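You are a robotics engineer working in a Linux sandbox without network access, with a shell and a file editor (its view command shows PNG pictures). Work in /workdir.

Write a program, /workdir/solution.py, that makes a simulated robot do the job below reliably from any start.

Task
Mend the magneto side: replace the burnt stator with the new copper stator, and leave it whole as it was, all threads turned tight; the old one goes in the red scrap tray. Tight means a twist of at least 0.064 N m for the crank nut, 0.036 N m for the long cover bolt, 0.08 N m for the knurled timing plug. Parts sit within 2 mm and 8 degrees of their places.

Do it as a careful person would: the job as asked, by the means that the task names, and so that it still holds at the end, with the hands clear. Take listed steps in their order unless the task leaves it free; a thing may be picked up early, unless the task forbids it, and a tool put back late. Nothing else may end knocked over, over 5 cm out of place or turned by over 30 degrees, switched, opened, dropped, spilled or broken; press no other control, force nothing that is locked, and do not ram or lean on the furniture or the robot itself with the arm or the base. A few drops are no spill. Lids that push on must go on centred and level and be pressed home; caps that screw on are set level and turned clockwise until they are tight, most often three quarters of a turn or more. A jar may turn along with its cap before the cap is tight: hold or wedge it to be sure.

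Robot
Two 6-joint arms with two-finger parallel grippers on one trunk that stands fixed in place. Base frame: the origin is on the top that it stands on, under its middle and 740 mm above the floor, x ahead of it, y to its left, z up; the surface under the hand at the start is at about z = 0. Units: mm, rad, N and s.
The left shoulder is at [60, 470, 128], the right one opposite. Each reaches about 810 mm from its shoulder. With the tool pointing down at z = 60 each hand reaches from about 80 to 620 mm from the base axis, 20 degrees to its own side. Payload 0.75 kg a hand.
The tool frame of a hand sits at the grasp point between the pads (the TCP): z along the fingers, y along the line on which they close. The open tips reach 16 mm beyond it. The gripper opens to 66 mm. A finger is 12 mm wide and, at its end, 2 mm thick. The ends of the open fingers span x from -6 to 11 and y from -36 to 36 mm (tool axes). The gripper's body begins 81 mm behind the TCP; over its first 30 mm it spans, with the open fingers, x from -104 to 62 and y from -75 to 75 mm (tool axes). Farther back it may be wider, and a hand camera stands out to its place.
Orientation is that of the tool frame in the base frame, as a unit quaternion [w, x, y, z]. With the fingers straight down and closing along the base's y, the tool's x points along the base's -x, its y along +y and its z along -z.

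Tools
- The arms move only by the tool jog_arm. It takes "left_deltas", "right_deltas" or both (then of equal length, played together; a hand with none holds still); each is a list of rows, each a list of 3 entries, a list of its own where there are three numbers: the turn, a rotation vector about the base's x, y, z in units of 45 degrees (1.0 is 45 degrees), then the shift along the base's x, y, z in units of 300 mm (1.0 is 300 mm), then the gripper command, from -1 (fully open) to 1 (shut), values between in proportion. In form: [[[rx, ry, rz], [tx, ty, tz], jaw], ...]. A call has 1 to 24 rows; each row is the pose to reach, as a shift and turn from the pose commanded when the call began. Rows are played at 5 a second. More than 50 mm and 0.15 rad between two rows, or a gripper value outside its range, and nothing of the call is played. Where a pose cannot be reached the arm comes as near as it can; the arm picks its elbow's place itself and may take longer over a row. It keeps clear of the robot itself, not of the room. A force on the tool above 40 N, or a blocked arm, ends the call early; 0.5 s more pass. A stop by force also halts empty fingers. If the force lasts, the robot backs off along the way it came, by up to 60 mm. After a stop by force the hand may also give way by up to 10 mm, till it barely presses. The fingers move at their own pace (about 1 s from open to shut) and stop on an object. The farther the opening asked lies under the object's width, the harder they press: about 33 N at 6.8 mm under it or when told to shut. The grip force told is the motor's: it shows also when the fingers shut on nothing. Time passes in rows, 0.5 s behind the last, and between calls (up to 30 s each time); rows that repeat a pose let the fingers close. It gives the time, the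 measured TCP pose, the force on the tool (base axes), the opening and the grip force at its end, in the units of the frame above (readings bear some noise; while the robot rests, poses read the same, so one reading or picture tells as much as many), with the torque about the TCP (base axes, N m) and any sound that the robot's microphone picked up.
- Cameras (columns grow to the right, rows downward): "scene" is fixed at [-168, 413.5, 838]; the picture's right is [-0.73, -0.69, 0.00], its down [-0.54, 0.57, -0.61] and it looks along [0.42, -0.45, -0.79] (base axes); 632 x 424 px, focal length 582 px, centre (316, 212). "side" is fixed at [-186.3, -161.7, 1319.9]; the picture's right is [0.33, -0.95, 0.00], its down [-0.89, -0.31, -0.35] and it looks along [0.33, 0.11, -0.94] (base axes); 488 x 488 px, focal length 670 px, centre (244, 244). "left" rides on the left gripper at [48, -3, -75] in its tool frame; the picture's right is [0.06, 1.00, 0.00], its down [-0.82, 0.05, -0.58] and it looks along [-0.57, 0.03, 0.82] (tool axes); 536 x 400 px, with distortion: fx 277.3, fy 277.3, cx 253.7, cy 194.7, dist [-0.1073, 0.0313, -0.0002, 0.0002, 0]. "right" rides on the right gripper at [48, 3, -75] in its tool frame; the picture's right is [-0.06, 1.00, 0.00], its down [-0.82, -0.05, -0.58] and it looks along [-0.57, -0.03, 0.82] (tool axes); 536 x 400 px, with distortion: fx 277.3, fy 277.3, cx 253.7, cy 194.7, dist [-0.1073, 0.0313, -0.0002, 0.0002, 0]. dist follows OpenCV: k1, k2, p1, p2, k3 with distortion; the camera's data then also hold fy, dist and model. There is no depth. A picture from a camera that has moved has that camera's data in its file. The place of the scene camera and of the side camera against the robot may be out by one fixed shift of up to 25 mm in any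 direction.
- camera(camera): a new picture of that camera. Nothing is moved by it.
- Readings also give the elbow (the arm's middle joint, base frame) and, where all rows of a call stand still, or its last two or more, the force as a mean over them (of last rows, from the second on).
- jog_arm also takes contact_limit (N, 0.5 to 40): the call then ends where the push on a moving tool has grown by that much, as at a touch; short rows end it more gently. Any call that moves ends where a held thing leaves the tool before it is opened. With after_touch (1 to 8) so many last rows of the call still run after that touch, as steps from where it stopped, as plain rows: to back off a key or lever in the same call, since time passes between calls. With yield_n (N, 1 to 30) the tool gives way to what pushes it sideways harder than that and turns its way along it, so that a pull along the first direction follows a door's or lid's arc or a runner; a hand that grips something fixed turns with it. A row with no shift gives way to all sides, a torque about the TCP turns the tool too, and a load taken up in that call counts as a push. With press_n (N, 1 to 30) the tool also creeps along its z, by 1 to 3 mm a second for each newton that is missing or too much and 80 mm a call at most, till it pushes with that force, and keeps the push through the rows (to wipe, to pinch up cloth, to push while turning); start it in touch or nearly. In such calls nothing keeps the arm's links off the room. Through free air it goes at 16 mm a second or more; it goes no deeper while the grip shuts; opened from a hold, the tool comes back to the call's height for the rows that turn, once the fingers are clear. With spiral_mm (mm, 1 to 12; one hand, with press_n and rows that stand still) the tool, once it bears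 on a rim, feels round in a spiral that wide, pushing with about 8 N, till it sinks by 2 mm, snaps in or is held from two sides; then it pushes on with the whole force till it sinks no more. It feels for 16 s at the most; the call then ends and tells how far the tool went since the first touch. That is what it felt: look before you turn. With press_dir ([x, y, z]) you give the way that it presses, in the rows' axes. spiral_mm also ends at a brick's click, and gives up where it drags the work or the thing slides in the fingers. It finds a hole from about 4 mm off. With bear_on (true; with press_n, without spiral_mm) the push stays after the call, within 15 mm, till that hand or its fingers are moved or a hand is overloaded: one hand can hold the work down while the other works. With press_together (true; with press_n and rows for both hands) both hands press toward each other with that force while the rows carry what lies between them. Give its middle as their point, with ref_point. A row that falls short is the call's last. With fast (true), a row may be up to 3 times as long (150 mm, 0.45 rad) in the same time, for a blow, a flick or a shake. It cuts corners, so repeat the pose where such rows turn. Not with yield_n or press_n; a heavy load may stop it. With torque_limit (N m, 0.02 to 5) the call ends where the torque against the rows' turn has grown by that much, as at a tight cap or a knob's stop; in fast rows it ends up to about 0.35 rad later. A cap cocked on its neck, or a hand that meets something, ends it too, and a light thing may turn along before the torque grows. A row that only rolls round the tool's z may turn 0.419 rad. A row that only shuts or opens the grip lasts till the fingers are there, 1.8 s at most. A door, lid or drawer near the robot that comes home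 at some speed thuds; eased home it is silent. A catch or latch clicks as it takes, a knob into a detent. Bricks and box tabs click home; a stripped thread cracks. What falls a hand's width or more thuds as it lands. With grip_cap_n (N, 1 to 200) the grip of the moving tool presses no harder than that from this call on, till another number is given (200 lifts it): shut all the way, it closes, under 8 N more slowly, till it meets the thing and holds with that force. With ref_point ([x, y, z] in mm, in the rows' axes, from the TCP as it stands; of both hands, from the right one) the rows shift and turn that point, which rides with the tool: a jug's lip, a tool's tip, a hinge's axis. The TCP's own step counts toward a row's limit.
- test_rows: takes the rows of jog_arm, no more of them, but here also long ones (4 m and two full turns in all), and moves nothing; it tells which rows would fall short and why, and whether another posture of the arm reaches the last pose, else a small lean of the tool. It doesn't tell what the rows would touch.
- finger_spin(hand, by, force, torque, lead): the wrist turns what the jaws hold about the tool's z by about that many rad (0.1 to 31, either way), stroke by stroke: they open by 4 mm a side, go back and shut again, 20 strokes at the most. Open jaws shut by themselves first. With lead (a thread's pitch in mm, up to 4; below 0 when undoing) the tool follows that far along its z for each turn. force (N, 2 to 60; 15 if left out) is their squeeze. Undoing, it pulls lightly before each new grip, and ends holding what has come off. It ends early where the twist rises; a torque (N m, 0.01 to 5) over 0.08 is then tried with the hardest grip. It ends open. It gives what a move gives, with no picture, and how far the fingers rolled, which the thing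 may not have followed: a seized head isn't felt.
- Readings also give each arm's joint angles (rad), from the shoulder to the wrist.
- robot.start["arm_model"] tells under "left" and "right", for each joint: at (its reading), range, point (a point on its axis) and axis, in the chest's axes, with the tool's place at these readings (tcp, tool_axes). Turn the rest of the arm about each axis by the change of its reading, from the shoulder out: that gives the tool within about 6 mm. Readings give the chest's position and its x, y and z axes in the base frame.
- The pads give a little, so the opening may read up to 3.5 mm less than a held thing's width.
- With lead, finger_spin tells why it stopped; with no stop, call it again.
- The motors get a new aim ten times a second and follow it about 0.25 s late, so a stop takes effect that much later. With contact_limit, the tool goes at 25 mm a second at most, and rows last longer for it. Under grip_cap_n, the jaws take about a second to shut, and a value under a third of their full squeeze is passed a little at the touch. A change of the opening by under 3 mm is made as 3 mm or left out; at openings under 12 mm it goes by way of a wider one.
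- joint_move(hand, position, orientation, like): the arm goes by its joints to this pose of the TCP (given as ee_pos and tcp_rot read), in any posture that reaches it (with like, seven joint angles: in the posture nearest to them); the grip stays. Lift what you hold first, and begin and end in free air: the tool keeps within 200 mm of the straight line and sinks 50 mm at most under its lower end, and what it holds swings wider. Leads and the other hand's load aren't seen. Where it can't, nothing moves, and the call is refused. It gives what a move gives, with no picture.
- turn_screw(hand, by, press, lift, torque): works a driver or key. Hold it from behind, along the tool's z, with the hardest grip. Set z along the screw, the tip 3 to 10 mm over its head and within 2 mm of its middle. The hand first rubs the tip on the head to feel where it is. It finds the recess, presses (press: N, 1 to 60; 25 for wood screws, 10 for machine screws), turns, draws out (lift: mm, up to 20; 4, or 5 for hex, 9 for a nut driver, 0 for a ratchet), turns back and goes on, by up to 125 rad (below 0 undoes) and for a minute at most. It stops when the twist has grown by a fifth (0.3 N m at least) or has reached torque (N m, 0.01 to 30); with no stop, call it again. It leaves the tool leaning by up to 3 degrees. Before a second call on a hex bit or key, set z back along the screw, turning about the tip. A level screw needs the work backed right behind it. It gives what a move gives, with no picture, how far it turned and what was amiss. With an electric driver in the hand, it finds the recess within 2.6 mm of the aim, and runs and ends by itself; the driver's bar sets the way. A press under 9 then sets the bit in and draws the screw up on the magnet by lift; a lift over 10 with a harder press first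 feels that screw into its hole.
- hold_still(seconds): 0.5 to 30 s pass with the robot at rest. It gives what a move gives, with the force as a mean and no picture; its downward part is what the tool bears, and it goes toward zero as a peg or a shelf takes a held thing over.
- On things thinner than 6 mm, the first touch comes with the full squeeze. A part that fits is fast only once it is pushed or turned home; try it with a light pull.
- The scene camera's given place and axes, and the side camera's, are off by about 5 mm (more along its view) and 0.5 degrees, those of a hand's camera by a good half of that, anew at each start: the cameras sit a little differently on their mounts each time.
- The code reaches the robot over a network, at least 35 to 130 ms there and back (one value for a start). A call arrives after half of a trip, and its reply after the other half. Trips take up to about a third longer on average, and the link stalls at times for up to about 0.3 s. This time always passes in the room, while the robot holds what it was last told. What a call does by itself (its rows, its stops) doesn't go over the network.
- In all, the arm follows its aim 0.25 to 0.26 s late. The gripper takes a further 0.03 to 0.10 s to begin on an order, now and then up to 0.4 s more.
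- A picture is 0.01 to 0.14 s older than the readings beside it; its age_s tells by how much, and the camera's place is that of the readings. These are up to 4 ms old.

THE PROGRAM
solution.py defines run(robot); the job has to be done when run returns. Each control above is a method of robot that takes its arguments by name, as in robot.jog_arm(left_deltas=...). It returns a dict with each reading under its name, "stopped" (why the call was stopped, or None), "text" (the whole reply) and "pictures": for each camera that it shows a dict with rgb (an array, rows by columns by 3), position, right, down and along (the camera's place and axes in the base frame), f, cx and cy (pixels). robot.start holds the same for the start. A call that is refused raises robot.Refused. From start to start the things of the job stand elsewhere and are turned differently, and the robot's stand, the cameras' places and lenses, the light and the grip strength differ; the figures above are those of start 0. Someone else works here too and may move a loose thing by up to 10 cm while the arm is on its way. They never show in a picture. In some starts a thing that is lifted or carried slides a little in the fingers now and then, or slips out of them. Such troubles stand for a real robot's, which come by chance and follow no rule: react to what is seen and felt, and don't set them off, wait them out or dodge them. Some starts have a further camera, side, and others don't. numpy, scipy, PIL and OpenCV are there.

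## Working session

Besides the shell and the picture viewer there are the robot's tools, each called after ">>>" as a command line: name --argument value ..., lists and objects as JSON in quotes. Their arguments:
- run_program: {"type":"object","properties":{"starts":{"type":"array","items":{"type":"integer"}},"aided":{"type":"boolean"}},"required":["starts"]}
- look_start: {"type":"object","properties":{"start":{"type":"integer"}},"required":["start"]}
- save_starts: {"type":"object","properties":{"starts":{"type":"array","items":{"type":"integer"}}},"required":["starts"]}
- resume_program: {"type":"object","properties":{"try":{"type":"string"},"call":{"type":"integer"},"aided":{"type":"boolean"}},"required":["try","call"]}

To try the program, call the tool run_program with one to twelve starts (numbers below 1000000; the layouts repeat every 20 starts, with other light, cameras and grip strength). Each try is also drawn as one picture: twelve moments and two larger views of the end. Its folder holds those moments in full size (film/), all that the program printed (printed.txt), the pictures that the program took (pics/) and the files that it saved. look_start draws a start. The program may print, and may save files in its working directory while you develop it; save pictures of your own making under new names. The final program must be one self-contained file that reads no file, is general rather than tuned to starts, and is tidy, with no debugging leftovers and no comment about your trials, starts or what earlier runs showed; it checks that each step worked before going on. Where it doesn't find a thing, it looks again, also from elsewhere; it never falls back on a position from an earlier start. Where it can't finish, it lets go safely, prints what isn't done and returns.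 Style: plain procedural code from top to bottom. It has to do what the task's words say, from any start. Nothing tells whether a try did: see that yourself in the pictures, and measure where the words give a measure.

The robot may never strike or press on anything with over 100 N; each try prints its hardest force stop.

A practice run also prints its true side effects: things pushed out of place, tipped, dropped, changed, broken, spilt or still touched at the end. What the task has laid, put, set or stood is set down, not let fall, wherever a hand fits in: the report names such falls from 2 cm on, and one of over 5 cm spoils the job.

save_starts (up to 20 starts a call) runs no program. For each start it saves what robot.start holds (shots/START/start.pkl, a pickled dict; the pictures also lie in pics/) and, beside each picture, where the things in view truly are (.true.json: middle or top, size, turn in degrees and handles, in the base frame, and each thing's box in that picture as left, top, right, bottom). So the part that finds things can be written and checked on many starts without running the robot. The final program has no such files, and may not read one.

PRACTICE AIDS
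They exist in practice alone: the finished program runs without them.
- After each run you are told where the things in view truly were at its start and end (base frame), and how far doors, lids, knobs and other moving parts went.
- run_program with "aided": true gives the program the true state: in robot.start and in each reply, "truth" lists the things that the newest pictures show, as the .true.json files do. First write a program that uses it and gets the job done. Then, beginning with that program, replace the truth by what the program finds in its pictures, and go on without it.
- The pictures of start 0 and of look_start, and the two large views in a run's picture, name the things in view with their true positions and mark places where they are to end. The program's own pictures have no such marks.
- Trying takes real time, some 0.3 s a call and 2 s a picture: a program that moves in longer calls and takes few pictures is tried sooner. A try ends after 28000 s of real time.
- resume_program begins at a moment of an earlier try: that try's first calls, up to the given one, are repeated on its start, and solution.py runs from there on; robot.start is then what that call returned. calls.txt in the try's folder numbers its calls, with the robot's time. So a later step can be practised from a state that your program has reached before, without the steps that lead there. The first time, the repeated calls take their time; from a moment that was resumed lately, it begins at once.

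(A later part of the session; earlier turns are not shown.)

```bash
cd /workdir && ls && wc -l src/*.py dev/*.py && cat build.sh && cat dev/drop_hook.py && ls runs | tail -5
```

```text
__pycache__
build.sh
dev
pics
runs
shots
solution.py
src
start0
    91 src/10_head.py
   305 src/20_arm.py
   349 src/30_vision.py
   146 src/40_calib.py
   157 src/45_bench.py
   450 src/50_parts.py
   111 src/55_threads.py
   237 src/60_job.py
    48 src/90_dev.py
    10 dev/a16.py
   128 dev/base0.py
    35 dev/cal0.py
    56 dev/drop_hook.py
     8 dev/ed.py
    83 dev/fitcase.py
    68 dev/fitcase2.py
    47 dev/fitfinger.py
    13 dev/job_cal.py
   269 dev/job_cover.py
   287 dev/job_drop.py
   252 dev/lib1.py
    50 dev/models.py
    11 dev/mont.py
    23 dev/off.py
    11 dev/plot.py
    11 dev/rd.py
   131 dev/sfm.py
    41 dev/sh.py
    20 dev/trace.py
    60 dev/vis0.py
  3508 total
#!/bin/bash
# usage: build.sh [jobfile] [resume-run resume-call]
cd /workdir; job=${1:-src/60_job.py}
{ cat src/[1-5]*.py $job src/90_dev.py; if [ -n "$2" ]; then echo "RESUME = ('$2', $3)"; else echo "RESUME = None"; fi; } > solution.py
python -m py_compile solution.py
# ==== experiment: let go of the held part on its way, as a stand-in for a slip, and see whether it is picked up again
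import zlib
HOOK = Record(at=None, rng=None)
plain_call = call
def call(control, **k):
    arm = [a for a in getattr(world, 'arms', []) if a.held and a.name + '_deltas' in k]
    if HOOK.at is None or control != 'jog_arm' or not arm: return plain_call(control, **k)
    arm = arm[0]; key = arm.name + '_deltas'; rows = k[key]; p0 = pose(arm)[0]
    beyond = [i for i, r in enumerate(rows) if span(p0 + np.array(r[1]) * 300 @ world.axes) > HOOK.at]
    if not beyond: return plain_call(control, **k)
    HOOK.at = None; i = beyond[0]; wide = float(np.clip(1 - (arm.width + 9) / 33, -1, 1))
    rows = rows[:i + 2]
    for r in rows[i:]: r[2] = wide
    plain_call(control, **{key: rows})
    still = [[0, 0, 0], [0, 0, 0]]
    plain_call('jog_arm', **{key: [still + [wide]] * 3})
    reply = plain_call('jog_arm', **{key: [still + [1.0]]})
    note('DROP', arm.held.name, pose(arm)[0], true(arm.held.name))
    return {**reply, 'stopped': 'dropped'}

def drop_test(arm, part, count):
    try:
        for i in range(count):
            def deliver():
                if tries[0]:
                    tries[0] = 0
                    travel(arm, *tool_at(part.grip, np.eye(3), CRANK, 118 + part.overhang))
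                    HOOK.at = HOOK.rng.uniform(5, 150) if HOOK.rng.random() < 0.8 else HOOK.rng.uniform(150, 0.9 * span(target))
                    travel(arm, *tool_at(part.grip, np.eye(3), target, 118 + part.overhang))
                    HOOK.at = None
                set_down(arm, part.spot * FLAT + (4 * UP if 'burnt' in part.name else 0))
            tries = [1]
            target = part.spot * FLAT
            handle(arm, part, (np.eye(3), part.spot), deliver)
            note('RECOVERED', part.name, true(part.name))
    except (Stuck, world.robot.Refused) as trouble:
        note('FAILED', part.name, trouble, true(part.name)); HOOK.at = None
        release(arm, 66); rise(arm, 30)
        return False
    return True

def run(robot):
    world.parts = parts = make_parts()
    seed = zlib.crc32(repr(robot.start['left_ee_pos']).encode()) + SEED; HOOK.rng = np.random.default_rng(seed)
    try:
        survey(robot); undo_bolts(); take_off_cover(); arm = world.arm
        if seed % 4 == 0 and not drop_test(arm, parts.cover, 2): return
        take_off_nut(); drop_test(arm, parts.nut, 2)
        put_aside(parts.washer); drop_test(arm, parts.washer, 3)
        put_aside(parts.flywheel)
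        if seed % 4 in (1, 2) and not drop_test(arm, parts.flywheel, 3): return
        scrap_burnt_stator(); drop_test(nearest_arm(parts.copper.t), parts.copper, 3)
        drop_test(arm, parts.flywheel, 3)
    except (Stuck, Lost, robot.Refused) as trouble:
        note('STUCK', trouble)
SEED = 0
040_start210
040_start212
040_start215
040_start216
040_start219
```

```bash
cd /workdir && cat src/10_head.py src/20_arm.py
```

```text
"""Replace the burnt stator on the magneto side of the engine.

Each arm is first calibrated against the engine with its hand camera. Then the bolts, cover, nut,
washer and flywheel come off and are parked on free bench, the stators are swapped, and all goes
back in reverse order, with the twist of every thread measured.

Places are in the engine's frame: the origin is on the crank axis at the height of the bench, z is
up and the sprocket lies toward -y. Lengths are in mm; angles are in rad unless said otherwise.
"""
from itertools import permutations
from types import SimpleNamespace as Record

import cv2
import numpy as np

UP = np.array([0.0, 0.0, 1.0])
FLAT = np.array([1.0, 1.0, 0.0])
DOWN = np.diag([-1.0, 1.0, -1.0])
DEG = np.pi / 180

world = Record()


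class Stuck(Exception):
    """The job cannot be carried on."""


class Lost(Exception):
    """A part is no longer where it was thought to be, and has to be picked up anew."""


# ---------------------------------------------------------------- geometry

def turn(vector):
    """The rotation matrix of a rotation vector."""
    return cv2.Rodrigues(np.array(vector, float))[0]


def quaternion(R):
    """The unit quaternion [w, x, y, z] of a rotation matrix."""
    skew = [R[2, 1] - R[1, 2], R[0, 2] - R[2, 0], R[1, 0] - R[0, 1]]
    table = np.empty((4, 4))
    table[0, 0] = 1 + np.trace(R)
    table[0, 1:] = table[1:, 0] = skew
    table[1:, 1:] = R + R.T + (1 - np.trace(R)) * np.eye(3)
    row = table[np.argmax(np.diag(table))]
    return row / np.linalg.norm(row) * (1 if row[0] >= 0 else -1)


def turn_vector(R):
    """The rotation vector of a rotation matrix."""
    w, *axis = quaternion(R)
    size = np.linalg.norm(axis)
    return np.array(axis) * 2 * np.arctan2(size, w) / max(size, 1e-12)


def from_quaternion(wxyz):
    size = np.linalg.norm(wxyz[1:])
    return turn(np.array(wxyz[1:]) * 2 * np.arctan2(size, wxyz[0]) / max(size, 1e-12))


def nearest_rotation(matrix):
    u, _, vt = np.linalg.svd(matrix)
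    return u @ vt


def spin(angle):
    return turn(angle * UP)


def heading(vector):
    return np.arctan2(vector[1], vector[0])


def wrap(angle, period=2 * np.pi):
    return (angle + period / 2) % period - period / 2


def polar(radius, degrees, z=0.0):
    return np.array([radius * np.cos(degrees * DEG), radius * np.sin(degrees * DEG), z])


def span(vector):
    """The level length of a vector."""
    return np.hypot(vector[0], vector[1])


def ramp(value, low, high):
    return np.clip((value - low) / (high - low), 0, 1)


# ---------------------------------------------------------------- arm model

JOINTS = [0, 1, 3, 4, 5, 6]
ROLL_END = 2.7
POLE_RADIUS = 24
# Calibration: joint offsets, camera shift, camera turn, give under gravity, shift of the arm.
OFFSETS, LENS_SHIFT, LENS_TURN, GIVE, SHIFT = (slice(a, b) for a, b in ((0, 6), (6, 9), (9, 12), (12, 15), (15, 18)))
CALIBRATION_SPREAD = np.array([.02, .015, .015, .05, .05, .05] + [3] * 3 + [.005] * 3 + [.015] * 3 + [30, 30, 3])


def make_arm(start, name):
    """All that is kept about one arm, beginning with its nominal model in the base frame."""
    model, picture = start['arm_model'][name], start['pictures'][name]
    chest, middle = nearest_rotation(np.array(start['chest axes']).T), np.array(start['chest position'])
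    axes = np.array(model['axis'])[JOINTS] @ chest.T
    tool = from_quaternion(start[name + '_tcp_rot'])
    lens_R, lens_t = camera_place(picture)
    return Record(name=name, side=1 if name == 'left' else -1, zero=np.array(model['at'])[JOINTS],
                  points=np.array(model['point'])[JOINTS] @ chest.T + middle,
                  axes=axes / np.linalg.norm(axes, axis=1)[:, None],
                  tcp=chest @ model['tcp'] + middle, tool=chest @ nearest_rotation(np.array(model['tool_axes']).T),
                  lens_R=tool.T @ lens_R, lens_t=(lens_t - start[name + '_ee_pos']) @ tool,
                  calibration=np.zeros(18), expected=np.zeros(18), spread=CALIBRATION_SPREAD.copy(), views=[],
                  jaw=-1.0, load=0.0, held=None, parked=False)


def forward(arm, q):
    """The nominal TCP, tool axes and Jacobian in the base frame."""
    R, t, axes, points = np.eye(3), np.zeros(3), [], []
    for axis, point, angle in zip(arm.axes, arm.points, q - arm.zero):
        axes.append(R @ axis)
        points.append(R @ point + t)
        R = R @ turn(axis * angle)
        t = points[-1] - R @ point
    p, axes = R @ arm.tcp + t, np.array(axes)
    return p, R @ arm.tool, np.vstack([np.cross(axes, p - np.array(points)).T, axes.T])


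def weight_levers(arm, q):
    """How strongly the hand's weight turns each joint; about 1 at the shoulder of a stretched arm."""
    _, R, J = forward(arm, q)
    return (J[2] + np.cross(J[3:].T, -130 * R[:, 2])[:, 2]) / 500


def joint_errors(arm, q, calibration):
    shoulder, elbow, wrist = calibration[GIVE]
    return calibration[OFFSETS] + weight_levers(arm, q) * [0, shoulder, elbow, wrist, wrist, 0]


def pose(arm, q=None, calibration=None):
    """Where the tool truly is at these readings."""
    q = arm.q if q is None else q
    calibration = arm.calibration if calibration is None else calibration
    p, R, _ = forward(arm, q + joint_errors(arm, q, calibration))
    return (p - world.origin) @ world.axes - calibration[SHIFT], world.axes.T @ R


def lens_pose(arm, q, calibration):
    p, R = pose(arm, q, calibration)
    return R @ turn(calibration[LENS_TURN]) @ arm.lens_R, p + R @ (arm.lens_t + calibration[LENS_SHIFT])


def readings_for(arm, p, R, near=None):
    """The joint readings at which the tool truly has this pose."""
    p, R = world.axes @ (p + arm.calibration[SHIFT]) + world.origin, world.axes @ R
    q = (arm.q if near is None else near) + arm.calibration[OFFSETS]
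    scale = np.array([1 / 300] * 3 + [1] * 3)
    for _ in range(60):
        at, axes, J = forward(arm, q)
        miss, J = np.r_[p - at, turn_vector(R @ axes.T)] * scale, J * scale[:, None]
        if np.abs(miss).max() < 1e-6:
            break
        step = np.linalg.solve(J.T @ J + 1e-6 * np.eye(6), J.T @ miss)
        q = q + step * min(1, 0.3 / np.abs(step).max())
    else:
        raise Stuck(f'the {arm.name} arm cannot reach a place that it needs')
    q = q - joint_errors(arm, q - arm.calibration[OFFSETS], arm.calibration)
    return np.r_[q[:5], wrap(q[5])]


def shoulder(arm):
    return ((arm.points[0] - world.origin) @ world.axes - arm.calibration[SHIFT]) * FLAT


def pole():
    """The foot of the trunk's pole."""
    shifts = [arm.calibration[SHIFT] for arm in world.arms if arm.views] or [np.zeros(3)]
    return (-world.origin @ world.axes - np.mean(shifts, 0)) * FLAT


def reach(arm, p):
    return span(p - shoulder(arm))


def nearest_arm(p):
    return min(world.arms, key=lambda arm: reach(arm, p))


def upright(arm, p, roll=0.0):
    """Tool axes that point straight down at p with the last joint at about this angle."""
    return spin(heading(p - shoulder(arm)) + arm.side * roll - arm.side * arm.calibration[5]) @ DOWN


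def stretch(arm, p, R):
    """The distance from the shoulder to the wrist, which is about 604 mm with the elbow straight."""
    return np.linalg.norm(p - 196 * R[:, 2] - shoulder(arm) - 128 * UP)


def body_corners(p, R):
    """The outermost points of the gripper's rails, camera and rear box."""
    rows = ((-104, 22), (-70, 22), (-32, 76), (32, 76), (64, 20))
    return np.array([[x, y, -110] for x, half in rows for y in (-half, 0, half)]) @ R.T + p


def finger_corners(p, R, opening):
    """Points on the outer edges of the fingers, which widen toward their roots."""
    return np.array([[x, way * (opening / 2 + 2 + 0.435 * up), 16 - up] for way in (-1, 1)
                     for up in (0, 10, 25, 42, 60, 80) for x in (-2 - 0.35 * up, 8 + 0.2 * up)]) @ R.T + p


def clears_pole(p, R):
    return span((body_corners(p, R) - pole()).T).min() > POLE_RADIUS + 14


# ---------------------------------------------------------------- arm control

def call(control, **arguments):
    """Use a control of the robot and take in the readings that it gives."""
    reply = getattr(world.robot, control)(**arguments)
    if 'left_ee_pos' in reply:
        take_readings(reply)
    world.snapped |= 'snap' in reply['text']
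    return reply


def take_readings(reply):
    """The joint angles read coarsely, so the finer tool pose is used to refine them."""
    trust = np.array([12.0] * 3 + [1000.0] * 3)
    for arm in world.arms:
        q = np.array(reply[arm.name + '_joint angles'])[JOINTS]
        p, R, J = forward(arm, q)
        read = from_quaternion(reply[arm.name + '_tcp_rot'])
        miss, J = np.r_[reply[arm.name + '_ee_pos'] - p, turn_vector(read @ R.T)] * trust, J * trust[:, None]
        arm.q = q + np.linalg.solve(J.T @ J + 2500 ** 2 * np.eye(6), J.T @ miss)
        arm.width = reply[arm.name + '_grip_width']


def play(arm, q):
    """How far a command must lead each joint to move it down and up, and how far the joint sags."""
    levers = weight_levers(arm, q)
    out = -levers[1]
    sag = np.array([0, 15 * out, 8, 0, 0, 0]) / 1000 - levers * arm.load / 300 * [0, 1, 1, 1, 1, 0]
    return np.array([2, 18 * out, 8, 0, 1, 0]) / 1000, np.array([2, 11 * out, 7, 0, 1, 0]) / 1000, sag


def swing(arm, q):
    """Go to these readings by the joints. This also makes the commanded pose known again."""
    aim = q - play(arm, q)[2]
    p, R, _ = forward(arm, aim)
    call('joint_move', hand=arm.name, position=p.tolist(), orientation=quaternion(R).tolist(),
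         like=np.insert(aim, 2, 0).tolist())
    arm.aim, arm.parked = aim, False


def jog(arm, steps, end, **options):
    """Play (turn, shift) steps that end at the joint command `end`. After a stop, relax in place."""
    rows = [[(w / (np.pi / 4)).tolist(), (shift / 300).tolist(), arm.jaw] for w, shift in steps]
    reply = call('jog_arm', **{arm.name + '_deltas': rows}, **options)
    arm.aim, arm.parked = end, False
    if reply['stopped']:
        arm.aim = arm.q
        try:
            swing(arm, arm.q)
        except world.robot.Refused:
            pass
    if arm.held and arm.width < arm.held.widths[0] - 1.5:
        raise Lost(f'the {arm.held.name} left the fingers')
    return reply


def send(arm, aims, **options):
    """Command the joints through these aims, in rows of an allowed length."""
    path, last = [], arm.aim
    for aim in aims:
        (p0, R0, _), (p1, R1, _) = forward(arm, last), forward(arm, aim)
        count = int(max(np.linalg.norm(p1 - p0) / 46, np.linalg.norm(turn_vector(R1 @ R0.T)) / 0.14)) + 1
        path += [last + (aim - last) * (i + 1) / count for i in range(count)]
        last = aim
    for first in range(0, len(path), 20):
        p0, R0, _ = forward(arm, arm.aim)
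        part = path[first:first + 20]
        steps = [(turn_vector(R @ R0.T), p - p0) for p, R, _ in (forward(arm, aim) for aim in part)]
        reply = jog(arm, steps, part[-1], **options)
        if reply['stopped']:
            break
    return reply


def glide(arm, p, R, step=35.0):
    """Move straight to a pose. The commands lead each joint by its friction and end half relaxed."""
    p0, R0 = pose(arm)
    tilt, rolled = np.cross(R0[:, 2], R[:, 2]), readings_for(arm, p, R)[5] - arm.q[5]
    tilt /= np.sinc(np.arccos(min(R0[:, 2] @ R[:, 2], 1)) / np.pi)
    count = int(max(np.linalg.norm(p - p0), 300 * np.linalg.norm(tilt), 300 * abs(rolled)) / step) + 1
    at = q = arm.q
    lead, aims = arm.aim - at + play(arm, at)[2], []
    for share in np.arange(1, count + 1) / count:
        q = readings_for(arm, p0 + (p - p0) * share, turn(tilt * share) @ R0, q)
        q[5] = arm.q[5] + rolled * share
        down, up, sag = play(arm, q)
        moves = np.abs(q - at) > 0.001
        lead = np.where(moves, np.where(q > at, up, -down), lead / 2)
        at = np.where(moves, q, at)
        aims.append(at + lead - sag)
    return send(arm, aims + [aims[-1], at + lead / 2 - sag])


def settle(arm, p, R, within=0.7, height_within=1.0):
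    """Close in on a pose, as far as may be by the free-running wrist. False if it is worth another go."""
    more, last, bias = np.zeros(6), np.zeros(6), np.zeros(6)
    to_base = np.kron(np.eye(2), world.axes)
    for _ in range(12):
        q, (p0, R0) = arm.q, pose(arm)
        miss = to_base @ np.r_[p - p0, turn_vector(R @ R0.T)]
        if span(miss) < within and abs(miss[2]) < height_within and np.linalg.norm(miss[3:]) < 0.75 * DEG:
            return True
        wanted, J = readings_for(arm, p, R) - q, forward(arm, q)[2]
        moves = (np.arange(6) == 0) & (np.abs(wanted) > 0.0015)
        weights = np.array([1, 1, 0, 70, 70, 70])
        rest = miss - J @ (wanted * moves)
        trim = np.linalg.lstsq(J[:, 3:] * weights[:, None], rest * weights, rcond=None)[0]
        rest = rest - J[:, 3:] @ trim
        if abs(rest[2]) > 0.9 * height_within or np.linalg.norm(rest[3:]) > 0.5 * DEG:
            moves[1:3], trim = np.abs(wanted[1:3]) > 0.001, wanted[3:]
        down, up, sag = play(arm, q)
        more = np.where(moves & (wanted * last > 0), more + 0.002 * (np.abs(wanted) > 0.6 * np.abs(last)), 0)
        last = wanted * moves
        friction = np.maximum(np.where(wanted > 0, up, down) - [.0005, .003, .003, 0, 0, 0], 0)
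        lead = np.sign(last) * (friction + more * [0.5, 1, 1, 0, 0, 0])
        goal = q + 0.6 * last + np.r_[0, 0, 0, trim]
        if send(arm, [goal - sag + bias + lead] * 2 + [goal - sag + bias + 0.4 * lead] * 2)['stopped']:
            return True
        bias[3:] = np.clip(bias[3:] + 0.25 * np.clip(goal - arm.q, -0.008, 0.008)[3:], -0.006, 0.006)
    return span(p - pose(arm)[0]) < 1.5 * within


def go(arm, p, R, **tolerances):
    """Move to a pose and close in on it. False if something is in the way."""
    for _ in range(2):
        if glide(arm, p, R)['stopped'] or settle(arm, p, R, **tolerances):
            break
    return np.linalg.norm(p - pose(arm)[0]) < 5


def rise(arm, by):
    p, R = pose(arm)
    return glide(arm, p + by * UP, R, 20)


def lower(arm, p, R, depth):
    """Step down until something bears the tool, at most this far below p. Gives the height above p."""
    rates = np.linalg.solve(forward(arm, arm.q)[2], np.r_[UP, 0, 0, 0])
    step = np.clip(0.01 / np.abs(rates[1:3]).max(), 2, 4)
    for z in np.arange(pose(arm)[0][2] - step, p[2] - depth - step, -step):
        reply = glide(arm, p * FLAT + z * UP, R)
        if reply['stopped'] or pose(arm)[0][2] > z + step * (0.5 if reply[arm.name + '_force'][2] > 12 else 1):
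            break
    return pose(arm)[0][2] - p[2]


def plunge(arm, p, R):
    """Go down to a pose in one brisk stroke. Gives the height above it at which the tool ends."""
    deep, end = (readings_for(arm, p - depth * UP, R) for depth in (7, 2))
    down, up, sag = play(arm, end)
    lead = np.where(end > arm.q, up, -down) * (np.abs(end - arm.q) > 0.001)
    send(arm, [deep + lead - sag, end + lead - sag, end + lead - sag, end + lead / 2 - sag])
    return pose(arm)[0][2] - p[2]


def press(arm, q, newtons):
    """Lean on the joints from these readings, so that the tool pushes down with about this force."""
    aim = q - play(arm, q)[2] - forward(arm, q)[2][2] * newtons / 150e3
    return send(arm, [arm.aim + (aim - arm.aim) * share for share in (0.3, 0.6, 1, 1, 1)])


def roll(arm, angle, pace=0.4, **options):
    """Turn only the last joint, to this angle."""
    change = angle - arm.aim[5]
    count = int(abs(change) / pace) + 1
    axis, start = forward(arm, arm.aim)[2][3:, 5], arm.aim
    for first in range(0, count, 24):
        rows = range(1, min(24, count - first) + 1)
        steps = [(axis * change * row / count, np.zeros(3)) for row in rows]
        reply = jog(arm, steps, np.r_[start[:5], start[5] + change * (first + rows[-1]) / count], **options)
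        if reply['stopped']:
            break
    return reply


def jaws(arm, width, **options):
    """Open the fingers to this width; 0 shuts them."""
    arm.jaw = float(np.clip(1 - width / 33, -1, 1))
    return jog(arm, [(np.zeros(3), np.zeros(3))], arm.aim, **options)
```

```bash
cd /workdir && cat src/30_vision.py src/40_calib.py
```

```text
# ---------------------------------------------------------------- pictures

# Edges are sought in three channels: brightness, red against green, yellow against blue.
CHANNELS = np.array([[0.35, 0.5, 0.15], [1.6, -1.6, 0], [0.5, 0.5, -1]], np.float32)
ANY, BRIGHT, DARK = (0, 0, 0), (1, 0, 0), (-1, 0, 0)
BENCH, METAL, COPPER, RED, GREEN, YELLOW, EDGES = range(7)


def camera_place(picture):
    axes = np.array([picture['right'], picture['down'], picture['along']]).T
    return nearest_rotation(axes), np.array(picture['position'], float)


def make_shot(picture, camera, R, t, learn):
    """A picture with its place, its edge channels and, for each material, how well each pixel fits it."""
    rgb = np.array(picture['rgb'], np.float32)
    level = np.log(cv2.GaussianBlur(rgb, (0, 0), 1.0) + 8)
    red, blue = level[..., 0] - level[..., 1], level[..., 2] - level[..., 1]
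    greenish = (red + blue < -0.16) & (red < 0.05) & (blue < -0.03) & (level[..., 1] > 4.0)
    tints = world.tints.setdefault(camera, [(-0.1, -0.17)])
    if learn and greenish.sum() > 8000:
        tints += [(np.median(red[greenish]), np.median(blue[greenish]))] * 2
    bench_red, bench_blue = np.median(tints, 0)
    red, blue = red - bench_red, blue - bench_blue
    materials = np.dstack([
        ramp(blue, 0.10, 0.05) * ramp(blue, -0.16, -0.10) * ramp(red, 0.36, 0.26) * ramp(red, -0.25, -0.15),
        ramp(red + blue, 0.06, 0.15) * ramp(blue, -0.08, -0.02) * ramp(red, 0.45, 0.35),
        ramp(red, 0.3, 0.5) * ramp(blue, -0.1, -0.3),
        ramp(red, 0.5, 0.8) * ramp(blue, -0.5, -0.35),
        ramp(red, -0.15, -0.35),
        ramp(red, 0.1, 0.2) * ramp(blue, -0.25, -0.5)]).astype(np.float32)
    return Record(R=R, t=t, focal=np.array([picture['f'], picture.get('fy', picture['f'])]),
                  centre=np.array([picture['cx'], picture['cy']]), dist=picture.get('dist', np.zeros(5)),
                  channels=cv2.GaussianBlur(rgb / 255, (0, 0), 0.7) @ CHANNELS.T, materials=materials,
                  tint=np.dstack([red, blue]).astype(np.float32), clear=np.ones(rgb.shape[:2], np.float32))


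def without(shot, *outlines):
    """A picture in which these convex outlines are not looked at."""
    clear = shot.clear.copy()
    for points in outlines:
        cv2.fillConvexPoly(clear, np.int32(project(shot, points)), 0)
    return Record(**{**vars(shot), 'clear': clear})


def fixed_shot(picture, camera):
    R, t = camera_place(picture)
    return make_shot(picture, camera, world.axes.T @ R, (t - world.origin) @ world.axes, True)


def shoot(arm, learn=False):
    """A picture from a hand."""
    picture = call('camera', camera=arm.name)['pictures'][arm.name]
    shot = make_shot(picture, arm.name, *lens_pose(arm, arm.q, arm.calibration), learn)
    shot.arm, shot.q, shot.width = arm, arm.q, arm.width
    mask_fingers(shot, *pose(arm), 7 if len(arm.views) > 5 else 21)
    return shot


def mask_fingers(shot, p, R, margin):
    height, width = shot.clear.shape
    for way in (-1, 1):
        inner, outer, along_inner, along_outer = finger_edges(way, shot.width)
        corners = np.array([inner + 60 * along_inner, inner, outer, outer + 38 * along_outer])
        root, *middle, knuckle = project(shot, corners @ R.T + p)
        border = width / 2 + way * width
        outline = [[root[0], height], root, *middle, knuckle, [border, knuckle[1] + way * 18], [border, height]]
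        cv2.fillPoly(shot.clear, [np.round(outline).astype(np.int32)], 0)
    shot.clear = cv2.erode(shot.clear, np.ones((margin, margin), np.uint8))


def finger_edges(way, width):
    """A fingertip's far inner and near outer corner and the ways of their edges, in the tool frame."""
    return (np.array([-1.76, way * width / 2, 16]), np.array([8.16, way * (width / 2 + 1.86), 16]),
            np.array([-0.352, way * 0.097, -1]), np.array([0.201, way * 0.435, -1]))


def project(shot, points):
    """The pixels of points; those behind or far beside the camera land outside the picture."""
    seen = (points - shot.t) @ shot.R
    xy = seen[..., :2] / np.maximum(seen[..., 2:], 1)
    xy /= np.maximum(1, np.linalg.norm(xy, axis=-1, keepdims=True) / 2)
    k1, k2, p1, p2 = shot.dist[:4]
    r2 = (xy ** 2).sum(-1, keepdims=True)
    xy = xy * (1 + k1 * r2 + k2 * r2 ** 2) + 2 * xy[..., :1] * xy[..., 1:] * [p1, p2] + (r2 + 2 * xy ** 2) * [p2, p1]
    return xy * shot.focal + shot.centre


def sample(image, pixels, blend=cv2.INTER_LINEAR):
    """An image's values at these pixels; zero outside it."""
    flat = pixels.reshape(-1, 2).astype(np.float32)
    rows = np.pad(flat, ((0, -len(flat) % 256), (0, 0))).reshape(-1, 256, 2)
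    values = cv2.remap(image, rows, None, blend).reshape((-1,) + image.shape[2:])
    return values[:len(flat)].reshape(pixels.shape[:-1] + image.shape[2:])


def level_grid(middle, half, step, z):
    """Points of a level square round a middle, indexed by x and then y."""
    offsets = np.arange(-half, half + 1) * step
    x, y = np.meshgrid(middle[0] + offsets, middle[1] + offsets, indexing='ij')
    return np.dstack([x, y, np.full(x.shape, float(z))])


def edge_field(shot, pixels):
    """The direction of the edge at each of a grid of pixels, as a complex number of twice its angle."""
    image = sample(shot.channels, pixels)
    slope = cv2.Sobel(image, -1, 0, 1, scale=0.25) + 1j * cv2.Sobel(image, -1, 1, 0, scale=0.25)
    field = (slope ** 2).sum(2) / ((np.abs(slope) ** 2).sum(2) + 0.02 ** 2)
    return field * cv2.erode(sample(shot.clear, pixels), np.ones((3, 3)))


def search(shot, patches, near, radius, step, yaws, count=1):
    """The likeliest places and yaws, with their scores, of a thing given as (rows, material, weight) patches."""
    half = int(np.ceil(radius / step))
    size, pad = 2 * half + 1, int(max(span(rows.T).max() for rows, _, _ in patches) / step) + 1
    scores, full = np.zeros((len(yaws), size, size), np.float32), 0
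    for rows, material, weight in patches:
        pixels = project(shot, level_grid(near, half + pad, step, near[2] + rows[0, 2]))
        if material == EDGES:
            layers = edge_field(shot, pixels) * np.exp(-2j * np.pi * np.arange(12) / 12)[:, None, None]
        else:
            layers = [cv2.GaussianBlur(sample((shot.materials[..., material] - 0.4) * shot.clear, pixels), (0, 0), 0.7)]
        layers = [np.float32(layer.real * weight / len(rows)) for layer in layers]
        full += weight if material == EDGES else max(0.6 * weight, -0.4 * weight)
        for total, yaw in zip(scores, yaws):
            cells = np.rint((rows[:, :3] @ spin(yaw).T)[:, :2] / step).astype(int) + pad
            ways = np.rint((rows[:, -1] + yaw) / np.pi * len(layers)).astype(int) % len(layers)
            for (i, j), way in zip(cells, ways):
                total += layers[way][i:i + size, j:j + size]
    best, guesses = scores.max(0) / full, []
    for _ in range(count):
        i, j = np.unravel_index(best.argmax(), best.shape)
        guesses.append(Record(score=best[i, j], R=spin(yaws[scores[:, i, j].argmax()]),
                              t=near + np.array([i - half, j - half, 0]) * step))
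        cv2.circle(best, (int(j), int(i)), int(12 / step), -1, -1)
    return guesses


def edge_patches(outline, R=np.eye(3)):
    """An outline, turned so and seen from above, as patches of points and edge directions: one for each height."""
    points, _, tangents, _ = (rows @ R.T for rows in outline(250 * UP @ R))
    rows = np.c_[points, heading(tangents.T) + np.pi / 2][np.abs(tangents[:, 2]) < 0.8]
    levels = np.round(rows[:, 2] / 4)
    return [(rows[levels == level], EDGES, np.mean(levels == level)) for level in np.unique(levels)]


def find_edges(shot, points, normals, tangents, contrast, within):
    """For each model point the strongest fitting edge near it: its pixel, its normal, whether seen and found."""
    pixels = project(shot, points)
    along = project(shot, points + 0.1 * tangents) - pixels
    along /= np.linalg.norm(along, axis=1)[:, None] + 1e-12
    across = along[:, ::-1] * [1, -1]
    across *= np.sign(((project(shot, points + 0.1 * normals) - pixels) * across).sum(1))[:, None]
    offsets = np.arange(-within - 1, within + 1.01, 0.5)
    strips = (pixels[:, None, None] + offsets[:, None, None] * across[:, None, None]
              + np.array([-1.2, 0, 1.2])[:, None] * along[:, None, None])
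    profile = sample(shot.channels, strips, cv2.INTER_CUBIC).mean(2)
    fall, offsets = profile[:, :-2] - profile[:, 2:], offsets[1:-1]
    signed = np.maximum(0, np.einsum('nsc,nc->ns', fall, contrast))
    strength = np.where(np.any(contrast, axis=1)[:, None], signed, np.linalg.norm(fall, axis=2))
    peaks = (strength[:, 1:-1] > strength[:, :-2]) & (strength[:, 1:-1] >= strength[:, 2:])
    merit = peaks * strength[:, 1:-1] / (1 + (offsets[1:-1] / within) ** 2)
    k, each = merit.argmax(1) + 1, np.arange(len(points))
    before, peak, after = strength[each, k - 1], strength[each, k], strength[each, k + 1]
    shift = offsets[k] + np.clip(0.25 * (before - after) / np.minimum(before - 2 * peak + after, -1e-9), -0.5, 0.5)
    edges = pixels + shift[:, None] * across
    inside = np.all((pixels > within + 2) & (pixels < np.array(shot.clear.shape[::-1]) - within - 3), axis=1)
    seen = inside & (sample(shot.clear, pixels) > 0.9)
    return edges, across, seen, seen & (merit.max(1) > 0) & (peak > 0.01) & (sample(shot.clear, edges) > 0.5)


def fit(shot, outline, R0, t0, spread, ranges=(6, 4, 3, 2, 2)):
    """Move a thing from its guessed pose, within the given spread, until its outline lies on the edges."""
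    R, t, stiffness = R0, t0, 1 / np.array(spread) ** 2
    for within in ranges:
        points, normals, tangents, contrast = outline((shot.t - t) @ R)
        edges, across, seen, found = find_edges(shot, points @ R.T + t, normals @ R.T, tangents @ R.T, contrast, within)
        for _ in range(3):
            levers = points @ R.T
            pixels = project(shot, levers + t)
            miss = ((pixels - edges) * across).sum(1)
            slope = np.array([((project(shot, levers + t + 0.01 * axis) - pixels) * across).sum(1) / 0.01
                              for axis in np.eye(3)]).T
            J = np.hstack([slope, np.cross(levers, slope)])
            weight = found / (1 + (miss / (within / 3.5)) ** 2) / (within / 3) ** 2
            information = J.T @ (J * weight[:, None])
            strayed = np.r_[t - t0, turn_vector(R @ R0.T)]
            step = -np.linalg.solve(information + np.diag(stiffness), J.T @ (weight * miss) + stiffness * strayed)
            R, t = turn(step[3:]) @ R, t + step[:3]
    count = int((found & (np.abs(miss) < 1)).sum())
    return Record(R=R, t=t, information=information, count=count, share=count / max(seen.sum(), 1),
                  whole=count / len(points))


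# ---------------------------------------------------------------- shapes of the things

def circle(radius, z, count, middle=(0, 0)):
    return np.array([polar(radius, degrees, z) for degrees in np.arange(count) * 360 / count]) + [*middle[:2], 0]


def rim(radius, z, count, contrast=ANY, middle=(0, 0)):
    """Rows of point, outward normal, tangent and contrast for a level circle."""
    normals = circle(1, 0, count)
    return np.hstack([circle(radius, z, count, middle), normals, np.cross(UP, normals), np.tile(contrast, (count, 1))])


def side(a, b, count, contrast=ANY, normal=None):
    """The same for a straight edge, which has the thing on its left unless a normal is given."""
    a, b = np.array(a, float), np.array(b, float)
    tangent = (b - a) / np.linalg.norm(b - a)
    normal = np.cross(tangent, UP) if normal is None else normal
    return np.array([[*(a + (b - a) * (i + 0.5) / count), *normal, *tangent, *contrast] for i in range(count)])


def square(half, z):
    """The same for the middle parts of the sides of a level square."""
    return np.vstack([side(R @ [half, -0.7 * half, z], R @ [half, 0.7 * half, z], 8)
                      for R in (spin(degrees * DEG) for degrees in range(0, 360, 90))])


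def facing(rows, eye):
    """For each row, how much its side is turned toward the eye: the sine of that angle."""
    sight = eye - rows[:, :3]
    return (sight * rows[:, 3:6]).sum(1) / np.linalg.norm(sight, axis=1)


def far(rows, eye, slack=0.05):
    return rows[facing(rows, eye) < slack]


def near(rows, eye, slack=0.05):
    return rows[facing(rows, eye) > slack]


def visible(edges, eye, posts=()):
    """Split rows into their four parts, without those that upright posts (x, y, radius, low, high) hide."""
    rows = np.vstack(edges)
    for x, y, radius, low, high in posts:
        sight, off = eye - rows[:, :3], rows[:, :2] - [x, y]
        first, last = (np.clip((z - rows[:, 2]) / sight[:, 2], 0, 1) for z in (low, high))
        share = np.clip(-(off * sight[:, :2]).sum(1) / (sight[:, :2] ** 2).sum(1), first, last)
        rows = rows[(rows[:, 2] > high - 2) | (span((off + share[:, None] * sight[:, :2]).T) > radius)]
    return np.hsplit(rows, 4)


CASE = np.array([(-91.73, 55.82), (-93.71, -60.08), (-73.65, -149.88), (-19.83, -177.96), (61.73, -171.92),
                 (95.77, -60.16), (91.58, 61.77), (34.38, 99.97), (-30.09, 99.57)])
SWITCH, SPROCKET, COIL = (-45, -125), (25, -132), (58, 0)
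DOWELS = [(-70.21, 40.44), (64.0, 49.68)]
CASE_POSTS = [(*SPROCKET, 28, 62, 72), (*SPROCKET, 14, 62, 84), (*SWITCH, 11, 52, 71)]
OPEN_POSTS = [(0, 0, 51, 56, 82), (0, 0, 15, 82, 110), (*COIL, 12, 50, 78)]
BOLTS = [polar(80, degrees) for degrees in (92, 212, 332)]
CASE_RIM = np.vstack([side([*a, 0], [*b, 0], 4) for a, b in zip(CASE, np.roll(CASE, -1, 0))])
ENGINE_PATCHES = [(CASE_RIM[:, :3] - 10 * CASE_RIM[:, 3:6] + 50 * UP, METAL, 2),
                  (CASE_RIM[:, :3] + 14 * CASE_RIM[:, 3:6] + 35 * UP, METAL, -2),
                  (circle(4, 72, 4, SWITCH), GREEN, 1), (circle(10, 85, 8, SPROCKET), YELLOW, 1)]


def beyond_case(points):
    """How far points lie outside the case's outline; below zero within it."""
    return (points @ CASE_RIM[:, 3:6].T - (CASE_RIM[:, :3] * CASE_RIM[:, 3:6]).sum(1)).max(-1)


def case_edges(eye):
    """The case shows its upper rim on the far side and its lower rim on the near side."""
    edges = [far(rim(9.61, 72.77, 16, (0, -1, 0), SWITCH), eye), far(rim(12.18, 86, 20, (0, 0, 1), SPROCKET), eye),
             rim(6.96, 86.9, 14, (0.3, 0, -1), SPROCKET)]
    edges += [rim(3.75, 53.9, 10, DARK, hole) for hole in ((-75.22, -85.03), (69.85, -98.28), (49.77, -160.24))]
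    for a, b in zip(CASE, np.roll(CASE, -1, 0)):
        length = np.linalg.norm(b - a)
        along = (b - a) / length
        outward = np.array([along[1], -along[0]])
        toward = (eye[:2] - a) @ outward
        if not -8 < toward < 25:
            z, out = (21.9, 1.49 * outward) if toward > 0 else (48.7, 0)
            edges.append(side([*(a + 7 * along + out), z], [*(b - 7 * along + out), z], int(length / 5), (0.3, 1, 0)))
    return edges


def closed_engine_outline(eye):
    edges = case_edges(eye) + [far(rim(68.96, 113.4, 60), eye), rim(14.68, 138.96, 24)]
    posts = [(0, 0, 70, 52, 110), (0, 0, 22, 117, 128), (0, 0, 16, 128, 139)]
    posts += [(*at, 10, 52, 75) for at in DOWELS] + [(*bolt[:2], 9, 52, 124) for bolt in BOLTS]
    return visible(edges + [rim(5.19, 124, 12, ANY, bolt) for bolt in BOLTS], eye, CASE_POSTS + posts)


def open_engine_outline(eye):
    edges = case_edges(eye) + [rim(71.26, 60.35, 60, (0, -1, 0)), rim(66.85, 60.35, 60, (0, 1, 0))]
    edges += [rim(3.25, 59.73, 10, DARK, bolt) for bolt in BOLTS] + [rim(3.32, 70.19, 10, DARK, at) for at in DOWELS]
    return visible(edges, eye, CASE_POSTS + OPEN_POSTS)


def cover_outline(eye):
    return visible([far(rim(68.96, 53.4, 60), eye), rim(14.68, 78.96, 24)], eye)


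def loose_heads_outline(eye):
    return visible([rim(5.19, 73, 12, ANY, bolt) for bolt in BOLTS], eye)


def flywheel_outline(eye):
    edges = [rim(49.76, 24.72, 60, (0, 0, 1)), rim(24.02, 27.54, 30, (-0.3, 0, -1))]
    edges += [rim(2.37, 27.96, 6, BRIGHT, polar(20.06, degrees)) for degrees in range(0, 360, 60)]
    for way in (-1, 1):
        edges += [rim(3.66, 24.72, 12, (-0.5, 0, -1), (way * 33.12, 0)),
                  side([way * 2.13, -31, 24.72], [way * 2.13, -46, 24.72], 12, (0.3, 0, -1), (way, 0, 0))]
    return visible(edges, eye, [(0, 0, 15, 28, 38), (0, 0, 6, 38, 54)])


def stator_outline(eye):
    edges = [rim(16.45, 11.12, 24), rim(21.89, 11.12, 30)]
    edges += [rim(4.68, 12.1, 10, ANY, polar(26.11, degrees)) for degrees in (60, 180, 300)]
    for degrees in range(30, 360, 60):
        R = spin(degrees * DEG)
        for way, radius in ((1, 39.28), (-1, 35.99)):
            edges += [side(R @ [radius, -way * 9, 12.74], R @ [radius, way * 9, 12.74], 7, BRIGHT),
                      side(R @ [25, way * 7.42, 7.83], R @ [34, way * 7.42, 7.83], 4, ANY, R @ [0, way, 0])]
    return visible(edges, eye)


def nut_outline(eye):
    """The nut is known from all sides, since it tumbles if it falls."""
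    corners, flange, above = circle(9.94, 11.1, 6), rim(10.65, 0.8, 30), eye[2] / np.linalg.norm(eye)
    hexagon = np.vstack([side(a, b, 5) for a, b in zip(corners, np.roll(corners, -1, 0))])
    edges = [hexagon if above > 0.1 else near(hexagon, eye, -0.4 * above), flange if above < -0.1 else near(flange, eye)]
    if abs(above) > 0.3:
        edges.append(rim(5.32, 11.1 * (above > 0), 20, DARK))
    if abs(above) < 0.7:
        edges += [near(side(corner, corner - 8 * UP, 5, ANY, corner * FLAT / 10), eye, -0.3) for corner in corners]
    return visible(edges, eye)


def washer_outline(eye):
    metal, hole = (0.1, 1, -0.6), (-0.1, -1, 0.6)
    edges = [far(rim(12.4, 2.4, 36, metal), eye), near(rim(12.4, 0.3, 36, metal), eye),
             far(rim(5.4, 0.3, 20, hole), eye), near(rim(5.4, 2.4, 20, hole), eye)]
    return visible(edges, eye)


def finger_outline(width):
    edges = []
    for way in (-1, 1):
        inner, outer, along_inner, along_outer = finger_edges(way, width)
        edges += [side(outer + 2 * along_outer, outer + 18 * along_outer, 10, DARK, UP),
                  side(inner + [1, 0, 0], inner + [9, 0, 0], 6, DARK, (0, -way, 0)),
                  side(inner + 2 * along_inner, inner + 25 * along_inner, 10, DARK, (0, -way, 0))]
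    return lambda eye: visible(edges, eye)


# ---------------------------------------------------------------- finding the engine and calibrating the arms

FREE_SIGHT = np.array([-np.sin(15 * DEG), 0, np.cos(15 * DEG)])
# Views of the engine: the point looked at, the distance, the roll and the outward lean in degrees.
CALIBRATION_VIEWS = [((0, -40, 60), 330, 0, 10), ((0, -20, 60), 300, -0.6, 30), ((5, -30, 60), 280, -1.3, 0),
                     ((5, -30, 60), 280, 1.3, 0), ((10, -50, 60), 230, 0.6, 0), ((0, -10, 60), 240, 2.6, 0),
                     ((0, -10, 60), 240, -2.6, 0)]


def overlook(arm, degrees, radius=240, z=320):
    """Swing to a high place on the arm's own side, at this bearing from straight ahead toward the middle."""
    p = shoulder(arm) + polar(radius, -arm.side * degrees, z) @ world.axes
    swing(arm, readings_for(arm, p, upright(arm, p)))


def leaning(arm, p, R):
    """These tool axes, leant outward as far as it takes to keep the elbow well bent at p."""
    across = np.cross(UP, p - shoulder(arm)) / reach(arm, p)
    for degrees in range(0, 60, 2):
        leant = turn(-across * degrees * DEG) @ R
        if stretch(arm, p, leant) < 570:
            break
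    return leant


def view_pose(arm, target, distance, angle, lean=0):
    """A tool pose whose camera sees the target in the part of its picture that is free of the fingers."""
    across = np.cross(UP, target - shoulder(arm)) / reach(arm, target)
    for degrees in range(lean, 60, 2):
        R = turn(-across * degrees * DEG) @ upright(arm, target, angle)
        p = target - R @ (distance * FREE_SIGHT + arm.lens_t)
        if np.allclose(leaning(arm, p, R), R):
            break
    return p, R


def engine_in(shot, near, radius, yaws):
    """The closed engine in a picture whose own place is known only roughly."""
    guess = search(shot, ENGINE_PATCHES, near, radius, 4, yaws * DEG)[0]
    scale = shot.focal[0] / np.linalg.norm(shot.t - guess.t)
    spread, ranges = [15, 15, 15] + [0.01 if scale < 0.85 else 0.06] * 2 + [0.06], (8, 6, 4, 3, 2, 2)
    fits = [fit(shot, closed_engine_outline, spin(degrees * DEG) @ guess.R, guess.t + z * UP, spread, ranges)
            for degrees in (-4, 0, 4) for z in (0, 10)]
    return max(fits, key=lambda found: found.count)


def find_engine(start):
    """Set the frame of all places on the engine, from the first picture that shows it."""
    def pictures():
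        yield from (fixed_shot(picture, name) for name, picture in start['pictures'].items() if 'dist' not in picture)
        for arm in world.arms:
            overlook(arm, 0)
        yield fixed_shot(call('camera', camera='scene')['pictures']['scene'], 'scene')
        for arm in world.arms:
            for degrees in (40, 70):
                overlook(arm, degrees, 400)
                yield shoot(arm, True)
            overlook(arm, 0)

    for shot in pictures():
        found = engine_in(shot, np.array([250.0, 0, 0]), 250, np.arange(0, 360, 3))
        if found.share > 0.75 and found.count > 100:
            world.origin, world.axes = found.t * FLAT, spin(heading(found.R[:, 0]))
            return
    raise Stuck('the engine was not found')


def sight_engine(arm):
    """Take a picture, fit the engine in it and let that improve the arm's calibration. None if it does not fit."""
    shot = shoot(arm, len(arm.views) < 6)
    guess, spread = Record(R=np.eye(3), t=np.zeros(3)), [5] * 3 + [0.03] * 3
    if len(arm.views) < 4:
        guess = engine_in(shot, np.zeros(3), 90, np.arange(-12, 13, 2))
    found = fit(shot, world.outline, guess.R, guess.t, spread, (5, 3, 2, 2))
    note('sight', arm.name, len(arm.views), found.count, round(found.share, 2), found.t, turn_vector(found.R) / DEG)
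    if found.count < 45 or found.share < 0.55:
        return None
    doubt = np.linalg.inv(found.information + np.diag(1 / np.array(spread) ** 2)) * 2
    whitener = np.linalg.inv(np.linalg.cholesky(doubt + np.diag([0.25 ** 2] * 3 + [0.0012 ** 2] * 3)))
    arm.views.append((arm.q, shot.R.T @ found.R, (found.t - shot.t) @ shot.R, whitener))
    recalibrate(arm)
    return shot


def recalibrate(arm):
    """Find the calibration with which all views, and above all the newest, put the engine at the origin."""
    def misses(calibration):
        rows = []
        for q, R_seen, t_seen, whitener in arm.views:
            R, t = lens_pose(arm, q, calibration)
            rows.append(whitener @ np.r_[R @ t_seen + t, turn_vector(R @ R_seen)])
        return np.array(rows)

    for round_ in range(4):
        miss = misses(arm.calibration)
        J = np.array([(misses(arm.calibration + 1e-4 * step) - miss).ravel() / 1e-4 for step in np.diag(arm.spread)]).T
        weight = np.repeat(1 / (1 + (miss ** 2).sum(1) / 25 * (round_ > 0)), 6)
        weight[-6:] *= max(1, len(miss) / 3)
        strayed = (arm.calibration - arm.expected) / arm.spread
        step = np.linalg.solve(J.T @ (J * weight[:, None]) + np.eye(18), J.T @ (weight * miss.ravel()) + strayed)
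        arm.calibration = arm.calibration - step * arm.spread


def measure_fingers(arm, shots):
    """Views of the engine do not tell how far the fingertips lie before the camera; their own edges do."""
    shifts = []
    for shot in shots:
        shot = Record(**{**vars(shot), 'clear': np.ones_like(shot.clear)})
        shot.R, shot.t = turn(arm.calibration[LENS_TURN]) @ arm.lens_R, arm.lens_t + arm.calibration[LENS_SHIFT]
        fits = [fit(shot, finger_outline(shot.width), np.eye(3), z * UP, [0.5, 0.5, 4] + [1e-4] * 3, (5, 3, 2))
                for z in (-5, 0, 5)]
        best = max(fits, key=lambda found: found.count)
        if best.share > 0.6:
            shifts.append(best.t)
    note('fingers', arm.name, len(shifts), np.median(shifts, 0), np.std(shifts, 0))
    if not shifts:
        raise Stuck(f'the {arm.name} camera does not show its fingers')
    arm.expected[8], arm.spread[8] = arm.calibration[8] - np.median(shifts, 0)[2], 0.05
    recalibrate(arm)


def calibrate(arm):
    """Look at the engine from several sides until the arm's errors are known. Gives the pictures."""
    shots = []
    for attempt in range(2):
        for target, distance, angle, lean in CALIBRATION_VIEWS:
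            p, R = view_pose(arm, np.array(target) + attempt * 20 * UP, distance, angle, lean)
            if clears_pole(p, R):
                swing(arm, readings_for(arm, p, R))
                shots.append(sight_engine(arm))
        shots = [shot for shot in shots if shot]
        if len(shots) >= 6:
            measure_fingers(arm, shots)
            return shots
    raise Stuck(f'the {arm.name} camera does not get a clear view of the engine')


def begin(robot):
    world.robot, world.tints, world.outline, world.snapped = robot, {}, closed_engine_outline, False
    world.origin, world.axes = np.zeros(3), np.eye(3)
    world.arms = [make_arm(robot.start, name) for name in ('left', 'right')]
    take_readings(robot.start)
    for arm in world.arms:
        swing(arm, arm.q)
```

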